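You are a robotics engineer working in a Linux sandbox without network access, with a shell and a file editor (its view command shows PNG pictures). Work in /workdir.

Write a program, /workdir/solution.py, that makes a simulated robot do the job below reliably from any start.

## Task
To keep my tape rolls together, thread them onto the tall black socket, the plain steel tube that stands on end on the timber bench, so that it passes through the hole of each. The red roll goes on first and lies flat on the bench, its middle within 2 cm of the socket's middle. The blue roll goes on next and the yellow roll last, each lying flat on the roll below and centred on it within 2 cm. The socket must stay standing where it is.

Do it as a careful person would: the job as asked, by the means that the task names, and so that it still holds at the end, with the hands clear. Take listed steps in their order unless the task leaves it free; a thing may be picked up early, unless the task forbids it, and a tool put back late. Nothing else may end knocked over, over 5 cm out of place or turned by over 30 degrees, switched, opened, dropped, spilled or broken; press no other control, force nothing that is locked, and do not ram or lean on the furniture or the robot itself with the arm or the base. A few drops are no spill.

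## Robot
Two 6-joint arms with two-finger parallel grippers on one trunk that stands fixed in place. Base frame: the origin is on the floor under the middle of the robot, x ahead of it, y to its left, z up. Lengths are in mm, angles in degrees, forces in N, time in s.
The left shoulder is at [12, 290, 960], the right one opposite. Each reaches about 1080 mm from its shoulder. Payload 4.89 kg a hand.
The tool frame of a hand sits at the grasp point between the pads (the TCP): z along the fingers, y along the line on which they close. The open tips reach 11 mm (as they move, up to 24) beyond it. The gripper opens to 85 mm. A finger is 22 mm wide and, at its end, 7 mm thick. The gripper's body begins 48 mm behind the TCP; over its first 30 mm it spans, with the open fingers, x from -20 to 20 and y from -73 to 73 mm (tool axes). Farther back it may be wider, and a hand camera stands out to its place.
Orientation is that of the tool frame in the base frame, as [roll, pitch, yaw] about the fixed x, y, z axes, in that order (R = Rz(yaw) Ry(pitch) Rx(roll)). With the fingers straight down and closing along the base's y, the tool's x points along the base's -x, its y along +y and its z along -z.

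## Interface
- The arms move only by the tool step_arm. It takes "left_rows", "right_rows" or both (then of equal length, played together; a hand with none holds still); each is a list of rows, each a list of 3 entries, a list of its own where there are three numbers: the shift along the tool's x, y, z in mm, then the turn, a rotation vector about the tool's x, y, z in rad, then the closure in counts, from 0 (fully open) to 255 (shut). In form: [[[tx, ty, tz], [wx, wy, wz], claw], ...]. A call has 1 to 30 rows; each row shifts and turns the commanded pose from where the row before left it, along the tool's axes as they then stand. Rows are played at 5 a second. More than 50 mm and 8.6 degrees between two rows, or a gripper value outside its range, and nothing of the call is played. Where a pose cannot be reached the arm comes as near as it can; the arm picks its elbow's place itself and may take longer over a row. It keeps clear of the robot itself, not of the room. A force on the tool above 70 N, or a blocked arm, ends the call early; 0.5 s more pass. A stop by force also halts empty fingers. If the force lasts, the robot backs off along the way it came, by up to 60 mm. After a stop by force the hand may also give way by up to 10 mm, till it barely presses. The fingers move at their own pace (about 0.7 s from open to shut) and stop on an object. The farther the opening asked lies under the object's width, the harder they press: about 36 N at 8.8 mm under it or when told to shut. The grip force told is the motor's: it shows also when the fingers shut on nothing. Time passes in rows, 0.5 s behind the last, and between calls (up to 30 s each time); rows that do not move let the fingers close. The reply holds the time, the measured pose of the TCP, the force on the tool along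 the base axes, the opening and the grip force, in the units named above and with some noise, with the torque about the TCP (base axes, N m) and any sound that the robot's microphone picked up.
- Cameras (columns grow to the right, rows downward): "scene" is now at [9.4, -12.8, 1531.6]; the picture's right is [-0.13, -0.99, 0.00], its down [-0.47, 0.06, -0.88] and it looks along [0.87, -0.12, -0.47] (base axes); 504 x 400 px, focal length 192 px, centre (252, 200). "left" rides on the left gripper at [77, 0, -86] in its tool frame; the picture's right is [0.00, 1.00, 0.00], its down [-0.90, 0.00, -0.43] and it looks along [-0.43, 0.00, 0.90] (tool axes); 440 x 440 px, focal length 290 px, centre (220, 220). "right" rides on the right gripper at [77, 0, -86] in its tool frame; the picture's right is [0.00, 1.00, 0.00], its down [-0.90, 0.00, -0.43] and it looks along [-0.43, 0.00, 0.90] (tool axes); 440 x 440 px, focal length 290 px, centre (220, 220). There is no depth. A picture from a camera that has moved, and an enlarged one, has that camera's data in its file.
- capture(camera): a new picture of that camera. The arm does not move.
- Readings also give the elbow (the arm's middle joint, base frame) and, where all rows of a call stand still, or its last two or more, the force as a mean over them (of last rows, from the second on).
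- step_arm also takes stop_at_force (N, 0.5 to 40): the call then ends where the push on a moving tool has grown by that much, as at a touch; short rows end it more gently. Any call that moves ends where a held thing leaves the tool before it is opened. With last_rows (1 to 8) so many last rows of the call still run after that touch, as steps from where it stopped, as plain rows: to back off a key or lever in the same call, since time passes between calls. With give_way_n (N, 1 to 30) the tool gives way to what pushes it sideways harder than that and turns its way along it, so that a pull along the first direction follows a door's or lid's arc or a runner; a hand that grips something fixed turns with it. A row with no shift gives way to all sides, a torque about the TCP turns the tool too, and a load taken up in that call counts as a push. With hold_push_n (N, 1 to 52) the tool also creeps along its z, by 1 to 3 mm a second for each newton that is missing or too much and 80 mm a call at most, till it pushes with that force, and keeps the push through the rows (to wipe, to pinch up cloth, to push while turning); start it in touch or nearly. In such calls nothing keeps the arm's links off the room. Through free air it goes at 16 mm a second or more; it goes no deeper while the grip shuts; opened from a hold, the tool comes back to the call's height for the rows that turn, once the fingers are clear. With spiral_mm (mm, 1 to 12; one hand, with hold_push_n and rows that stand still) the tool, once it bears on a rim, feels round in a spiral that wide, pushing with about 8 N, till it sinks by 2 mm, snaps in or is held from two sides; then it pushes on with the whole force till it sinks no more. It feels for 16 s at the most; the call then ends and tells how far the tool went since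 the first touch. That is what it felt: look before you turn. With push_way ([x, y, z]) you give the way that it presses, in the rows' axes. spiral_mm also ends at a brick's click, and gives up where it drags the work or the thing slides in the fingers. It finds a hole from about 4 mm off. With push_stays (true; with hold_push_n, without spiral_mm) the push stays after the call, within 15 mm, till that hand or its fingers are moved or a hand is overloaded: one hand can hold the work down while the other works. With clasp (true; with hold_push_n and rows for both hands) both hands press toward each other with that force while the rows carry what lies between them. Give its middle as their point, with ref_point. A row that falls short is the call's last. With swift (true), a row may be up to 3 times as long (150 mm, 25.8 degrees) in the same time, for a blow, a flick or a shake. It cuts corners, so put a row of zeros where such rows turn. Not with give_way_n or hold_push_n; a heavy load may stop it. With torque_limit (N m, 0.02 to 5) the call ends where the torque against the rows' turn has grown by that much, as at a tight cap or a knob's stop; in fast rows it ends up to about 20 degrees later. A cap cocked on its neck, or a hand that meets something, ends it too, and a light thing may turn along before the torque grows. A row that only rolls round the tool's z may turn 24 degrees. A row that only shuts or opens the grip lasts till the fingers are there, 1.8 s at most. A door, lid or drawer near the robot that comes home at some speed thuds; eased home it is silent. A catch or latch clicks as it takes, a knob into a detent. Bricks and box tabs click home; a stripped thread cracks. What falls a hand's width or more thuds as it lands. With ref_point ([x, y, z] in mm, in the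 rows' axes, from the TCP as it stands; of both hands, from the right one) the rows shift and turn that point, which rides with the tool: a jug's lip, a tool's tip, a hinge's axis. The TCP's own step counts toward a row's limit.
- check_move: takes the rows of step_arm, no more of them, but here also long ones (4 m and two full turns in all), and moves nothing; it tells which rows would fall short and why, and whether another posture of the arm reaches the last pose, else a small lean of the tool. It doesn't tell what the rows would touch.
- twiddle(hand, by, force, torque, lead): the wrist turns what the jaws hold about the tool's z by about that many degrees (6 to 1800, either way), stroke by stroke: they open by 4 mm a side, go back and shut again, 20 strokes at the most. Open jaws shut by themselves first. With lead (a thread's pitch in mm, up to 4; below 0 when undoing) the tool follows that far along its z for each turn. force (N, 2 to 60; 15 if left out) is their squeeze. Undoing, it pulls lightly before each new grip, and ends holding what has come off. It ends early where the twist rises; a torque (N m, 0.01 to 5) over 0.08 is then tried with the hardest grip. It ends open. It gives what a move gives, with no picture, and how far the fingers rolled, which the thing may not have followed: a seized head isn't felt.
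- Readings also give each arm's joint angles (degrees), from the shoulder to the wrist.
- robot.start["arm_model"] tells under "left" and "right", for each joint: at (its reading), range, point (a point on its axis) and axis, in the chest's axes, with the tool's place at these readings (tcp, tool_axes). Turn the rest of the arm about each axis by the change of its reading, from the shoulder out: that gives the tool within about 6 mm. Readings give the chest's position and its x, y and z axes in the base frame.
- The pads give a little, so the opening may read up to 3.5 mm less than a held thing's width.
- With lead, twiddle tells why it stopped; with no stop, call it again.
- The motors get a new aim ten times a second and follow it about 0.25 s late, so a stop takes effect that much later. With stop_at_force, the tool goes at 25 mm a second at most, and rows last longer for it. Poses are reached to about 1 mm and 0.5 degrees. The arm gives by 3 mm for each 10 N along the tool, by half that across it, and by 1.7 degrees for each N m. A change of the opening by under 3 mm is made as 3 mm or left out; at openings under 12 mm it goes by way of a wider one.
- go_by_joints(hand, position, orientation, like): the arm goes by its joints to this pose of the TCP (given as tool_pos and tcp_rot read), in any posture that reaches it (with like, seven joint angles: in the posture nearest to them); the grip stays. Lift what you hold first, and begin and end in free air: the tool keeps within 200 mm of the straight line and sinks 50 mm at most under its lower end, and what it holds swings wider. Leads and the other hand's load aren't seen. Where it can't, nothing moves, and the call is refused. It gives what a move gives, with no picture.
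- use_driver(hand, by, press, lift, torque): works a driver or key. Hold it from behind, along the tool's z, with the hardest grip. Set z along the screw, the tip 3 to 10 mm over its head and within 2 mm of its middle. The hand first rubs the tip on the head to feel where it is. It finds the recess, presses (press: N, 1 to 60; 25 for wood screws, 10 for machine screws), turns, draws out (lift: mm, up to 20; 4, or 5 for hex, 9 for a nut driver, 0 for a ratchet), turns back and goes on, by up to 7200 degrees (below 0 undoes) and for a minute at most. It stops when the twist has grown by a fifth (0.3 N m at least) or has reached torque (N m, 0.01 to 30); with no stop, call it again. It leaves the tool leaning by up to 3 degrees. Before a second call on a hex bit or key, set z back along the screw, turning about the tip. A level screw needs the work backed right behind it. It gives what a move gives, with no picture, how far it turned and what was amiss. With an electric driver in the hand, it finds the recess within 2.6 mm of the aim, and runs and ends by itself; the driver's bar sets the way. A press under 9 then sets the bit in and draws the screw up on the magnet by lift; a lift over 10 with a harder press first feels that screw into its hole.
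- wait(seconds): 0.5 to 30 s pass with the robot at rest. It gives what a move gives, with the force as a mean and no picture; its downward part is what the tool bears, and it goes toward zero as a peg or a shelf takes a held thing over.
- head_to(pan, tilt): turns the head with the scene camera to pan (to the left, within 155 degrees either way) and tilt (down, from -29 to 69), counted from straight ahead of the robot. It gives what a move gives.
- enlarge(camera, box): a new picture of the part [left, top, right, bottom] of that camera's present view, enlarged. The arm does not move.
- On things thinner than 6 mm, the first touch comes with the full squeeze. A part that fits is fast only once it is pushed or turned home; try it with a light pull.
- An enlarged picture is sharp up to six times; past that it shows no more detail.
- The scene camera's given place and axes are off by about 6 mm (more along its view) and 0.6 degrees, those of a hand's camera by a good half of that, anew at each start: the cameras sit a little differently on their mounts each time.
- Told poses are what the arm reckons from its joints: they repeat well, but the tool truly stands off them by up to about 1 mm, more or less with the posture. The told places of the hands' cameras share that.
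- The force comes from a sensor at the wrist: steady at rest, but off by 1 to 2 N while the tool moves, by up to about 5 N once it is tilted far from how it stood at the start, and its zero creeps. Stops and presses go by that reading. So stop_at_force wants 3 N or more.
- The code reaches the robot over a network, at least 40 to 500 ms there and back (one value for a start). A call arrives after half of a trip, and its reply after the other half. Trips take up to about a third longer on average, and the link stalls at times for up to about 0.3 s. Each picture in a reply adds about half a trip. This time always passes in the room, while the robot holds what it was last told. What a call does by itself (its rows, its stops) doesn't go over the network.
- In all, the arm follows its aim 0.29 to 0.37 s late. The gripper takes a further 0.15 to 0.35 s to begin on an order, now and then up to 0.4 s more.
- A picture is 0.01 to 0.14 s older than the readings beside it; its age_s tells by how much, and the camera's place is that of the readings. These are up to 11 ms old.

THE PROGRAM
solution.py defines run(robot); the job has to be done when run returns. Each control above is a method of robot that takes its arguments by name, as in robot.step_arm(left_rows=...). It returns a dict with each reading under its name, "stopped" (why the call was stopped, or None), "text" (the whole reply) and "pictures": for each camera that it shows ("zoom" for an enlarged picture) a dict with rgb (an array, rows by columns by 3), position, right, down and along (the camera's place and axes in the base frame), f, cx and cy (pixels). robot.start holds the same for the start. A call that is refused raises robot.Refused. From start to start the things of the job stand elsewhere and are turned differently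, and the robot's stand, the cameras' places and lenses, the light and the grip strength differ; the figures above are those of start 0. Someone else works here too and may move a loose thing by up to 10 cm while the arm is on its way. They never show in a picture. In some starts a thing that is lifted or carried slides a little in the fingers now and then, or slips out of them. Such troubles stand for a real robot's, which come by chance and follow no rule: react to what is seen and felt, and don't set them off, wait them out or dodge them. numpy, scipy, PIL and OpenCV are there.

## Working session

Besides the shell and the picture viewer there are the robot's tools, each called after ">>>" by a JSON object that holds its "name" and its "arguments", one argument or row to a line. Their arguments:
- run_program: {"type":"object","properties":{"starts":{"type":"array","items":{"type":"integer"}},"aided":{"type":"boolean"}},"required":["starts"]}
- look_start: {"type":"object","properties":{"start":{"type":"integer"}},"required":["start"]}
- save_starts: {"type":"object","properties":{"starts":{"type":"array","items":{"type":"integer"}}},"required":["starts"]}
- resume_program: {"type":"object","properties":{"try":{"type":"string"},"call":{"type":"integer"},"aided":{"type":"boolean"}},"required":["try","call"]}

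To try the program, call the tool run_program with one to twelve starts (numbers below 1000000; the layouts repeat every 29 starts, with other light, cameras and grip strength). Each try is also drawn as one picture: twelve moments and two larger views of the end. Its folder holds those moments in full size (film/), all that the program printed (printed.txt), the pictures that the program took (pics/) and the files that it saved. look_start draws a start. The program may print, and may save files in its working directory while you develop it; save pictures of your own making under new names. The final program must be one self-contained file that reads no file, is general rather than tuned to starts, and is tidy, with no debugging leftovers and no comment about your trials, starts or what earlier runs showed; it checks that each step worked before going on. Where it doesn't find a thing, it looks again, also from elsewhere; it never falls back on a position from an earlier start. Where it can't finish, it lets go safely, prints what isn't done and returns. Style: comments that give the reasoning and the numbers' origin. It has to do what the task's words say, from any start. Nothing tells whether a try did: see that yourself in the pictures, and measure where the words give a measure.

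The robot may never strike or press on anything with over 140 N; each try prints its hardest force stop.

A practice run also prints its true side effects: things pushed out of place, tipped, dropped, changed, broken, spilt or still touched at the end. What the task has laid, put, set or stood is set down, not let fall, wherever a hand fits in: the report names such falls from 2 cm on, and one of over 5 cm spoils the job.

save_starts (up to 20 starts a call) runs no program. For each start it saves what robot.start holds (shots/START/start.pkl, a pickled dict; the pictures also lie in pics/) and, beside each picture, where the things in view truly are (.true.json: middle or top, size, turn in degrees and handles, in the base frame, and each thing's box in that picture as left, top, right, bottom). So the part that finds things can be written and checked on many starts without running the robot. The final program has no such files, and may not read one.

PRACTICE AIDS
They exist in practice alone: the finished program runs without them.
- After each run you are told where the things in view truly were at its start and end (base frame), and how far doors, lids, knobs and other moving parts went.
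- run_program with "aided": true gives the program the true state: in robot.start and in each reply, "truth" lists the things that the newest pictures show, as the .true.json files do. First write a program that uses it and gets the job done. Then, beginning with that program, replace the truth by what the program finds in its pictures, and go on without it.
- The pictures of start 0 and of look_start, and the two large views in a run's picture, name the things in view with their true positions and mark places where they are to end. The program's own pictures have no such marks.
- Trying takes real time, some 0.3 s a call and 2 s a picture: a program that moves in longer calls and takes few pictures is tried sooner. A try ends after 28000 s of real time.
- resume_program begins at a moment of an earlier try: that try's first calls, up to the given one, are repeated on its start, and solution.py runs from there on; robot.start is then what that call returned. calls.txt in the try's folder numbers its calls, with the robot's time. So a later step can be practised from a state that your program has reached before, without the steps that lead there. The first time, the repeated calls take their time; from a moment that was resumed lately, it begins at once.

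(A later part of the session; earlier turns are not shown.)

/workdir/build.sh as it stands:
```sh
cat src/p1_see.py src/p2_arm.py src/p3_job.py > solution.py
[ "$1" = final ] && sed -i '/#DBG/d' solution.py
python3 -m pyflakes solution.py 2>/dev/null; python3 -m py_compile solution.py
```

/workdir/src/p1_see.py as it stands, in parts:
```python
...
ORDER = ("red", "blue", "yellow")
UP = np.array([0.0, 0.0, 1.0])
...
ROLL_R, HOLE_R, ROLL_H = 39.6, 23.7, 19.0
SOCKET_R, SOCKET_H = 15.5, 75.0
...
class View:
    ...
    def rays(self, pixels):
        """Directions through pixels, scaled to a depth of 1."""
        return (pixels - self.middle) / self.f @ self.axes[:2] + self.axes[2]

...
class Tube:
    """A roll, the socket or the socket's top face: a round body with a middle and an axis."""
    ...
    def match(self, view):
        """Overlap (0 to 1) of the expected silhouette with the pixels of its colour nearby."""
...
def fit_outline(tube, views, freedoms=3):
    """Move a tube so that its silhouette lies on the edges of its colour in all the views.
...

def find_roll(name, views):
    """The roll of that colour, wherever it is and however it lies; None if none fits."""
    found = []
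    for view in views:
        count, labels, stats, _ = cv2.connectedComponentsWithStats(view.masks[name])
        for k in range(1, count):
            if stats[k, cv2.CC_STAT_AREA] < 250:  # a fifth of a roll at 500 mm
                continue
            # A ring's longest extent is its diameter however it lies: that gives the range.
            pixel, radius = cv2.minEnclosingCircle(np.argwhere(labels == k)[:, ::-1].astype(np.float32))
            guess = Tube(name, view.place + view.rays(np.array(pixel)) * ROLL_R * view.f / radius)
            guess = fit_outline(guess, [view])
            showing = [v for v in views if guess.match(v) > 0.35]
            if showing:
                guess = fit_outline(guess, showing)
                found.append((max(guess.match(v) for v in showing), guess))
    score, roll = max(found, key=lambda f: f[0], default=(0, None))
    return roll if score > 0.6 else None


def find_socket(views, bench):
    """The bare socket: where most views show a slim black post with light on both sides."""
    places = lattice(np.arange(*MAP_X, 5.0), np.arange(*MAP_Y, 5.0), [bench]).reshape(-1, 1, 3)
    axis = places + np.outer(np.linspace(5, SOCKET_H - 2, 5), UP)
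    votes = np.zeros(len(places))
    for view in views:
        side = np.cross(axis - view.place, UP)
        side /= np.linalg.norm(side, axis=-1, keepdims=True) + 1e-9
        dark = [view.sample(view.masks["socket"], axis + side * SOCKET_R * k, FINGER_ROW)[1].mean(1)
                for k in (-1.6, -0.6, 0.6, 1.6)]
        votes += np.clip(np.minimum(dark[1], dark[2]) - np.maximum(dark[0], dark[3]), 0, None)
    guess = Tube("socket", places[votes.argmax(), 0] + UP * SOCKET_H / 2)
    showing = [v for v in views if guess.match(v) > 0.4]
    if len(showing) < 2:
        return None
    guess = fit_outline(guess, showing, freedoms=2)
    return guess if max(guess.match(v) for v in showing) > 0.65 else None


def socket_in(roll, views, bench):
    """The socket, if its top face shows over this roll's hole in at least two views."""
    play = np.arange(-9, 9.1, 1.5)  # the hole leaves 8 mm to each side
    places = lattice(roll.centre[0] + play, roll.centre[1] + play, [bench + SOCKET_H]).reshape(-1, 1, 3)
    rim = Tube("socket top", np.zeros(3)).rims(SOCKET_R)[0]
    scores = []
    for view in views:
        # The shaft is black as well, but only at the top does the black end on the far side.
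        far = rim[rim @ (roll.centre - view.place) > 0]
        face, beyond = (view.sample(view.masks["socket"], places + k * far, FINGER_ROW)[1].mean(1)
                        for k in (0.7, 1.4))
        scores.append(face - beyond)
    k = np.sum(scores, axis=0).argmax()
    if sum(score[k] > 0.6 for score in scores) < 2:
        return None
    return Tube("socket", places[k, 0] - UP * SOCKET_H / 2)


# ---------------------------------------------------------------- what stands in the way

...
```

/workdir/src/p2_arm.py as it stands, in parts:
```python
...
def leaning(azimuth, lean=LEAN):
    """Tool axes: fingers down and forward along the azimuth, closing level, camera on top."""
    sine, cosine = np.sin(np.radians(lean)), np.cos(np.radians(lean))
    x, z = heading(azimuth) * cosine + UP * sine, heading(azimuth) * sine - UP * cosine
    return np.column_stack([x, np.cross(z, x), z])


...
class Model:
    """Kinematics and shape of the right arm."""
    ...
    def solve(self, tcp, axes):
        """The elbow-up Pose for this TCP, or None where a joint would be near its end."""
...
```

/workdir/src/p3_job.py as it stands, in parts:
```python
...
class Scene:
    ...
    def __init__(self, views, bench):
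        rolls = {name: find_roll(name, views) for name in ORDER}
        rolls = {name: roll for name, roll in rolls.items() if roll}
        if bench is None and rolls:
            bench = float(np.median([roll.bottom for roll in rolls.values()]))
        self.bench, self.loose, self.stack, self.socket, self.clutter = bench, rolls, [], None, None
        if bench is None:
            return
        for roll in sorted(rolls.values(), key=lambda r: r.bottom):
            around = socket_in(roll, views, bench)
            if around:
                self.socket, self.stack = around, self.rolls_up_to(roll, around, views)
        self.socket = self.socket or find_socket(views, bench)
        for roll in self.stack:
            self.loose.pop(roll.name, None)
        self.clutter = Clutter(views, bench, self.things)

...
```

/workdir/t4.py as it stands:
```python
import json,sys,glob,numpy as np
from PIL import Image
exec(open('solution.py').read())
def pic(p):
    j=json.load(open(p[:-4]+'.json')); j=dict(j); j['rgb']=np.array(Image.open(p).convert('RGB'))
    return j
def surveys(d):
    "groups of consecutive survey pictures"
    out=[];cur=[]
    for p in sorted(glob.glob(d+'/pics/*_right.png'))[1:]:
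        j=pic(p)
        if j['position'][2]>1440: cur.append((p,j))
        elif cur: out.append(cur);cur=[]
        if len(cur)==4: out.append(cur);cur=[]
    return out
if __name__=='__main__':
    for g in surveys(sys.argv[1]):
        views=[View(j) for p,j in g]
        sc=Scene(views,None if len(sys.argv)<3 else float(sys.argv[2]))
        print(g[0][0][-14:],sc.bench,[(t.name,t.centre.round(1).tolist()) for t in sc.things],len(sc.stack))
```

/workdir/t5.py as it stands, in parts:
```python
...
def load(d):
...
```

View /workdir/v/s.png

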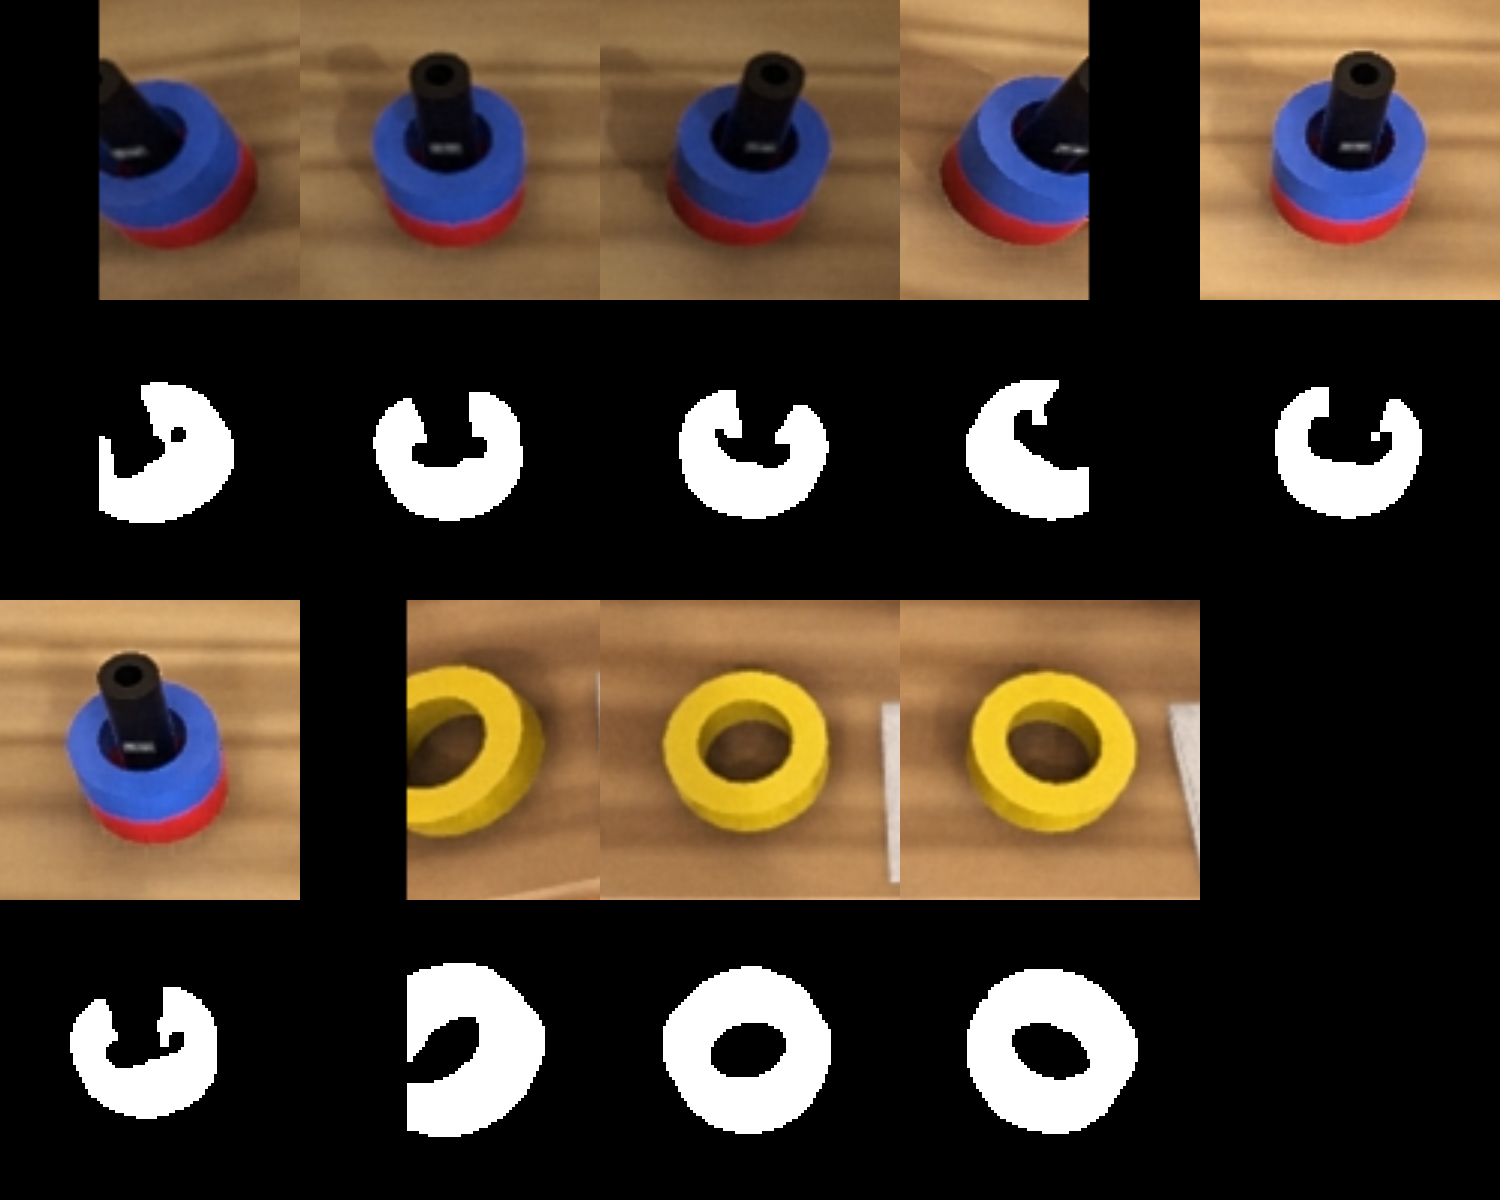

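```bash
cd /workdir && python3 - <<'EOF'
p='src/p1_see.py'; s=open(p).read()
old=s[s.index('def find_roll('):s.index('def find_socket(')]
new='''def find_roll(name, views, bench=None):
    """The roll of that colour that fits the views best; None if nothing fits well."""
    def support(tube):
        return sum(tube.match(view) for view in views)

    found = []
    for view in views:
        count, labels, stats, _ = cv2.connectedComponentsWithStats(view.masks[name])
        for k in range(1, count):
            if stats[k, cv2.CC_STAT_AREA] < 250:  # a fifth of a roll at 500 mm
                continue
            # A ring's longest extent is its diameter: that gives the range to within a
            # sixth, and the other views settle it.
            patch = np.argwhere(labels == k)[:, ::-1].astype(np.float32)
            pixel, radius = cv2.minEnclosingCircle(patch)
            ray = view.rays(np.array(pixel)) * ROLL_R * view.f / radius
            roll = max((Tube(name, view.place + ray * scale) for scale in np.linspace(0.85, 1.15, 11)), key=support)
            roll = fit_outline(roll, [other for other in views if roll.match(other) > 0.35])
            # A whole roll scores 0.85 or more, one that the socket partly hides 0.7.
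            scores = sorted(roll.match(other) for other in views)[-2:]
            on_bench = bench is None or -15 < roll.bottom - bench < SOCKET_H + 15
            if scores[-1] > 0.6 and scores[0] > 0.45 and on_bench:
                found.append(roll)
    return max(found, key=support, default=None)


'''
s=s.replace(old,new)
open(p,'w').write(s)
p='src/p3_job.py'; s=open(p).read()
old=s[s.index('        rolls = {name: find_roll(name, views) for name in ORDER}'):s.index('        for roll in sorted(rolls.values()')]
new='''        if bench is None:
            bottoms = [roll.bottom for name in ORDER if (roll := find_roll(name, views))]
            bench = float(np.median(bottoms)) if bottoms else None
        self.bench, self.loose, self.stack, self.socket, self.clutter = bench, {}, [], None, None
        if bench is None:
            return
        rolls = self.loose = {name: roll for name in ORDER if (roll := find_roll(name, views, bench))}
'''
s=s.replace(old,new)
open(p,'w').write(s)
EOF
sh build.sh; time OMP_NUM_THREADS=1 python3 t6.py 'runs/00[789]_*' 'runs/010_*'
```

```text
runs/009_start10 026 1069.7 []  [] {'red': [-2.0, -4.0, -2.0]}
runs/009_start13 087 1070.5 ['red', 'blue']  [] {'yellow': [-11.0, 6.0, 1.0]}
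runs/009_start30 035 1071.7 ['red']  [] {'socket': [-9.0, 3.0, 2.0]}
runs/009_start30 067 1071.7 ['red', 'blue']  [] {'socket': [-9.0, 3.0, 2.0]}
runs/009_start36 026 1070.3 []  [] {'red': [1.0, -4.0, -0.0], 'yellow': [2.0, 1.0, -5.0]}
runs/009_start36 057 1070.3 ['red']  [] {'yellow': [2.0, 1.0, -4.0]}
runs/009_start36 086 1070.3 ['red', 'blue']  [] {'yellow': [2.0, 1.0, -4.0]}
runs/009_start4 049 1071.3 []  [] {'red': [6.0, 1.0, 1.0]}
runs/010_start16 004 1069.4 []  [] {'blue': [-2.0, -4.0, -0.0]}
runs/010_start16 035 1069.4 ['red']  [] {'blue': [-2.0, -4.0, -0.0], 'socket': [-8.0, -5.0, -0.0]}
runs/010_start18 004 1070.2 []  [] {'red': [2.0, -4.0, -1.0], 'blue': [0.0, -4.0, 2.0]}
runs/010_start18 035 1070.2 ['red']  [] {'blue': [0.0, -4.0, 2.0]}
runs/010_start19 110 1069.2 ['red', 'blue']  [] {'yellow': [-8.0, -10.0, -2.0]}
runs/010_start20 066 1071.2 ['red', 'blue']  [] {'blue': [0.0, -3.0, 4.0]}
122 surveys; bench [1069.1 1072.5] agreement 0.9779411764705882
red [-0.6 -0.   0. ] [4.5 3.4 1.4]
blue [-0.5  0.3  0.5] [2.6 3.6 1.9]
yellow [ 0.3  0.2 -0.3] [2.2 3.2 2.2]
socket [-3.1  0.1  0.7] [7.1 2.7 1.8]
real	1m19.396s
user	2m24.095s
sys	0m1.202s
```

```bash
cd /workdir && python3 - <<'EOF'
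p='src/p1_see.py'; s=open(p).read()
old=s[s.index('    k = np.sum(scores, axis=0).argmax()'):s.index('# ---------------------------------------------------------------- what stands')]
new='''    total = np.sum(scores, axis=0)
    if sum(score[total.argmax()] > 0.6 for score in scores) < 2:
        return None
    return Tube("socket", places[total > 0.9 * total.max(), 0].mean(0) - UP * SOCKET_H / 2)


'''
s=s.replace(old,new); open(p,'w').write(s)
EOF
sh build.sh; cat > t8.py <<'EOF'
from t6 import *
s=pickle.load(open('shots/28/start.pkl','rb')); m=Model(s)
print(m.range.tolist())
print({k:np.round(v,2).tolist() for k,v in s['arm_model']['left'].items() if k in('range','axis','point')})
print({k:np.round(v,2).tolist() for k,v in s['arm_model']['right'].items() if k in('range','axis','point')})
for lean in (46,60,30):
  print('lean',lean)
  for x in (950,900,850,800,750,700,650):
    row=''
    for y in range(400,-451,-50):
        n=[p.side for az in range(-75,91,5) if (p:=m.solve(np.array([x,y,1088.]),leaning(az,lean))) and m.solve(np.array([x,y,1192.]),leaning(az,lean))]
        row+=f'{n.count(-1):3d}/{n.count(1):<2d}'
    print(x,row)
EOF
python3 t8.py
```

```text
[[-170.0, 170.0], [-95.0, 112.0], [2.0, 164.0], [-66.0, 273.0], [-170.0, 170.0], [-175.0, 175.0]]
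{'range': [[-170.0, 170.0], [-95.0, 112.0], [0.0, 0.0], [2.0, 164.0], [-66.0, 273.0], [-170.0, 170.0], [-175.0, 175.0]], 'point': [[60.0, 420.0, 0.0], [181.7, 354.8, 0.0], [181.7, 354.8, 0.0], [12.3, 316.1, 409.4], [178.2, 626.0, 583.0], [290.2, 566.0, 583.0], [337.2, 653.9, 482.7]], 'axis': [[0.0, 0.0, -1.0], [-0.88, 0.47, 0.0], [0.0, 0.0, 0.0], [-0.88, 0.47, 0.0], [0.88, -0.47, 0.0], [0.47, 0.88, -0.0], [0.0, 0.0, 1.0]]}
{'range': [[-170.0, 170.0], [-95.0, 112.0], [0.0, 0.0], [2.0, 164.0], [-66.0, 273.0], [-170.0, 170.0], [-175.0, 175.0]], 'point': [[60.0, -420.0, 0.0], [1.7, -294.9, 0.0], [1.7, -294.9, 0.0], [21.0, -430.4, 423.1], [328.0, -287.5, 620.6], [274.4, -172.3, 620.6], [365.2, -130.1, 520.7]], 'axis': [[0.0, 0.0, 1.0], [-0.42, 0.91, 0.0], [0.0, 0.0, 0.0], [-0.42, 0.91, 0.0], [0.42, -0.91, 0.0], [-0.91, -0.42, -0.0], [0.0, 0.0, -1.0]]}
lean 46
950   0/0   0/0   0/0   0/0   0/0   0/0   0/0   0/0   0/4   3/6   5/8   6/9   7/10  8/11  8/11  8/12  9/12  9/12
900   0/0   0/0   0/0   0/0   0/0   0/0   0/3   3/7   5/9   7/10  9/12  9/12 10/13 11/14 11/14 11/14 12/15 11/14
850   0/0   0/0   0/0   0/0   0/0   2/6   4/8   7/10  8/11  9/13 11/14 12/14 12/15 13/16 13/16 12/16 12/17 11/17
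800   0/0   0/0   0/0   0/0   3/6   6/9   8/11 10/11 11/12 13/13 13/14 14/14 15/15 14/16 13/17 12/17 12/18 11/19
750   0/0   0/0   0/0   3/7   6/9   8/10 10/11 12/11 14/12 14/13 15/13 16/14 15/15 14/16 13/17 12/17 11/18 11/19
700   0/0   0/0   3/6   6/9   8/9  11/10 12/10 14/11 15/12 16/12 17/13 16/14 15/15 14/16 13/17 12/18 11/18 10/19
650   0/0   2/5   6/8   8/8  11/9  12/9  15/10 16/11 17/11 18/12 17/13 16/14 15/15 14/16 13/17 12/18 11/19 10/20
lean 60
950   0/0   0/0   0/0   0/0   0/0   0/0   0/2   1/5   3/7   5/9   7/10  7/11  9/11  9/12  9/13 10/12 10/13  9/13
900   0/0   0/0   0/0   0/0   0/0   1/4   3/7   5/9   7/11  9/11  9/12 10/13 11/13 11/14 11/14 12/14 11/14 10/15
850   0/0   0/0   0/0   0/0   2/5   4/8   7/10  8/11  9/12 11/12 11/13 13/14 13/14 13/15 12/16 12/16 11/16 10/16
800   0/0   0/0   0/1   2/6   5/9   7/10  9/10 10/11 12/11 12/12 13/13 14/14 14/14 13/15 12/16 12/17 11/17 10/18
750   0/0   0/0   2/6   5/8   7/9  10/9  11/10 13/11 13/11 14/12 15/13 15/14 14/14 13/15 13/16 12/17 11/18 10/19
700   0/0   2/6   6/7   8/8  10/8  11/9  13/10 14/10 14/11 16/12 16/13 15/13 14/14 13/15 13/16 12/17 11/18 10/19
650   1/5   4/7   7/7  10/8  11/8  13/9  14/9  15/10 16/11 17/12 16/12 15/13 15/14 14/15 13/16 12/17 11/18 10/19
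lean 30
950   0/0   0/0   0/0   0/0   0/0   0/0   0/0   0/0   0/0   0/0   0/0   0/0   2/4   3/6   4/8   5/8   5/8   5/9 
900   0/0   0/0   0/0   0/0   0/0   0/0   0/0   0/0   0/0   1/4   4/7   6/9   8/10  8/11  9/12 10/12 10/13  9/13
850   0/0   0/0   0/0   0/0   0/0   0/0   0/0   1/4   4/8   7/10  9/12 10/14 12/14 12/15 13/16 13/16 12/16 11/17
800   0/0   0/0   0/0   0/0   0/0   0/0   3/6   6/10  9/12 11/13 12/14 14/15 15/15 14/16 13/17 13/18 12/18 11/19
750   0/0   0/0   0/0   0/0   0/1   5/7   8/11 11/12 12/12 14/13 16/14 16/14 15/15 14/16 13/17 13/18 12/19 11/19
700   0/0   0/0   0/0   0/2   5/8   8/10 11/11 13/11 15/12 17/13 17/13 16/14 15/15 14/16 13/17 12/18 12/19 11/20
650   0/0   0/0   0/0   5/8   8/9  11/10 14/10 16/11 19/12 18/12 17/13 16/14 15/15 14/16 13/17 12/18 11/19 10/20
```

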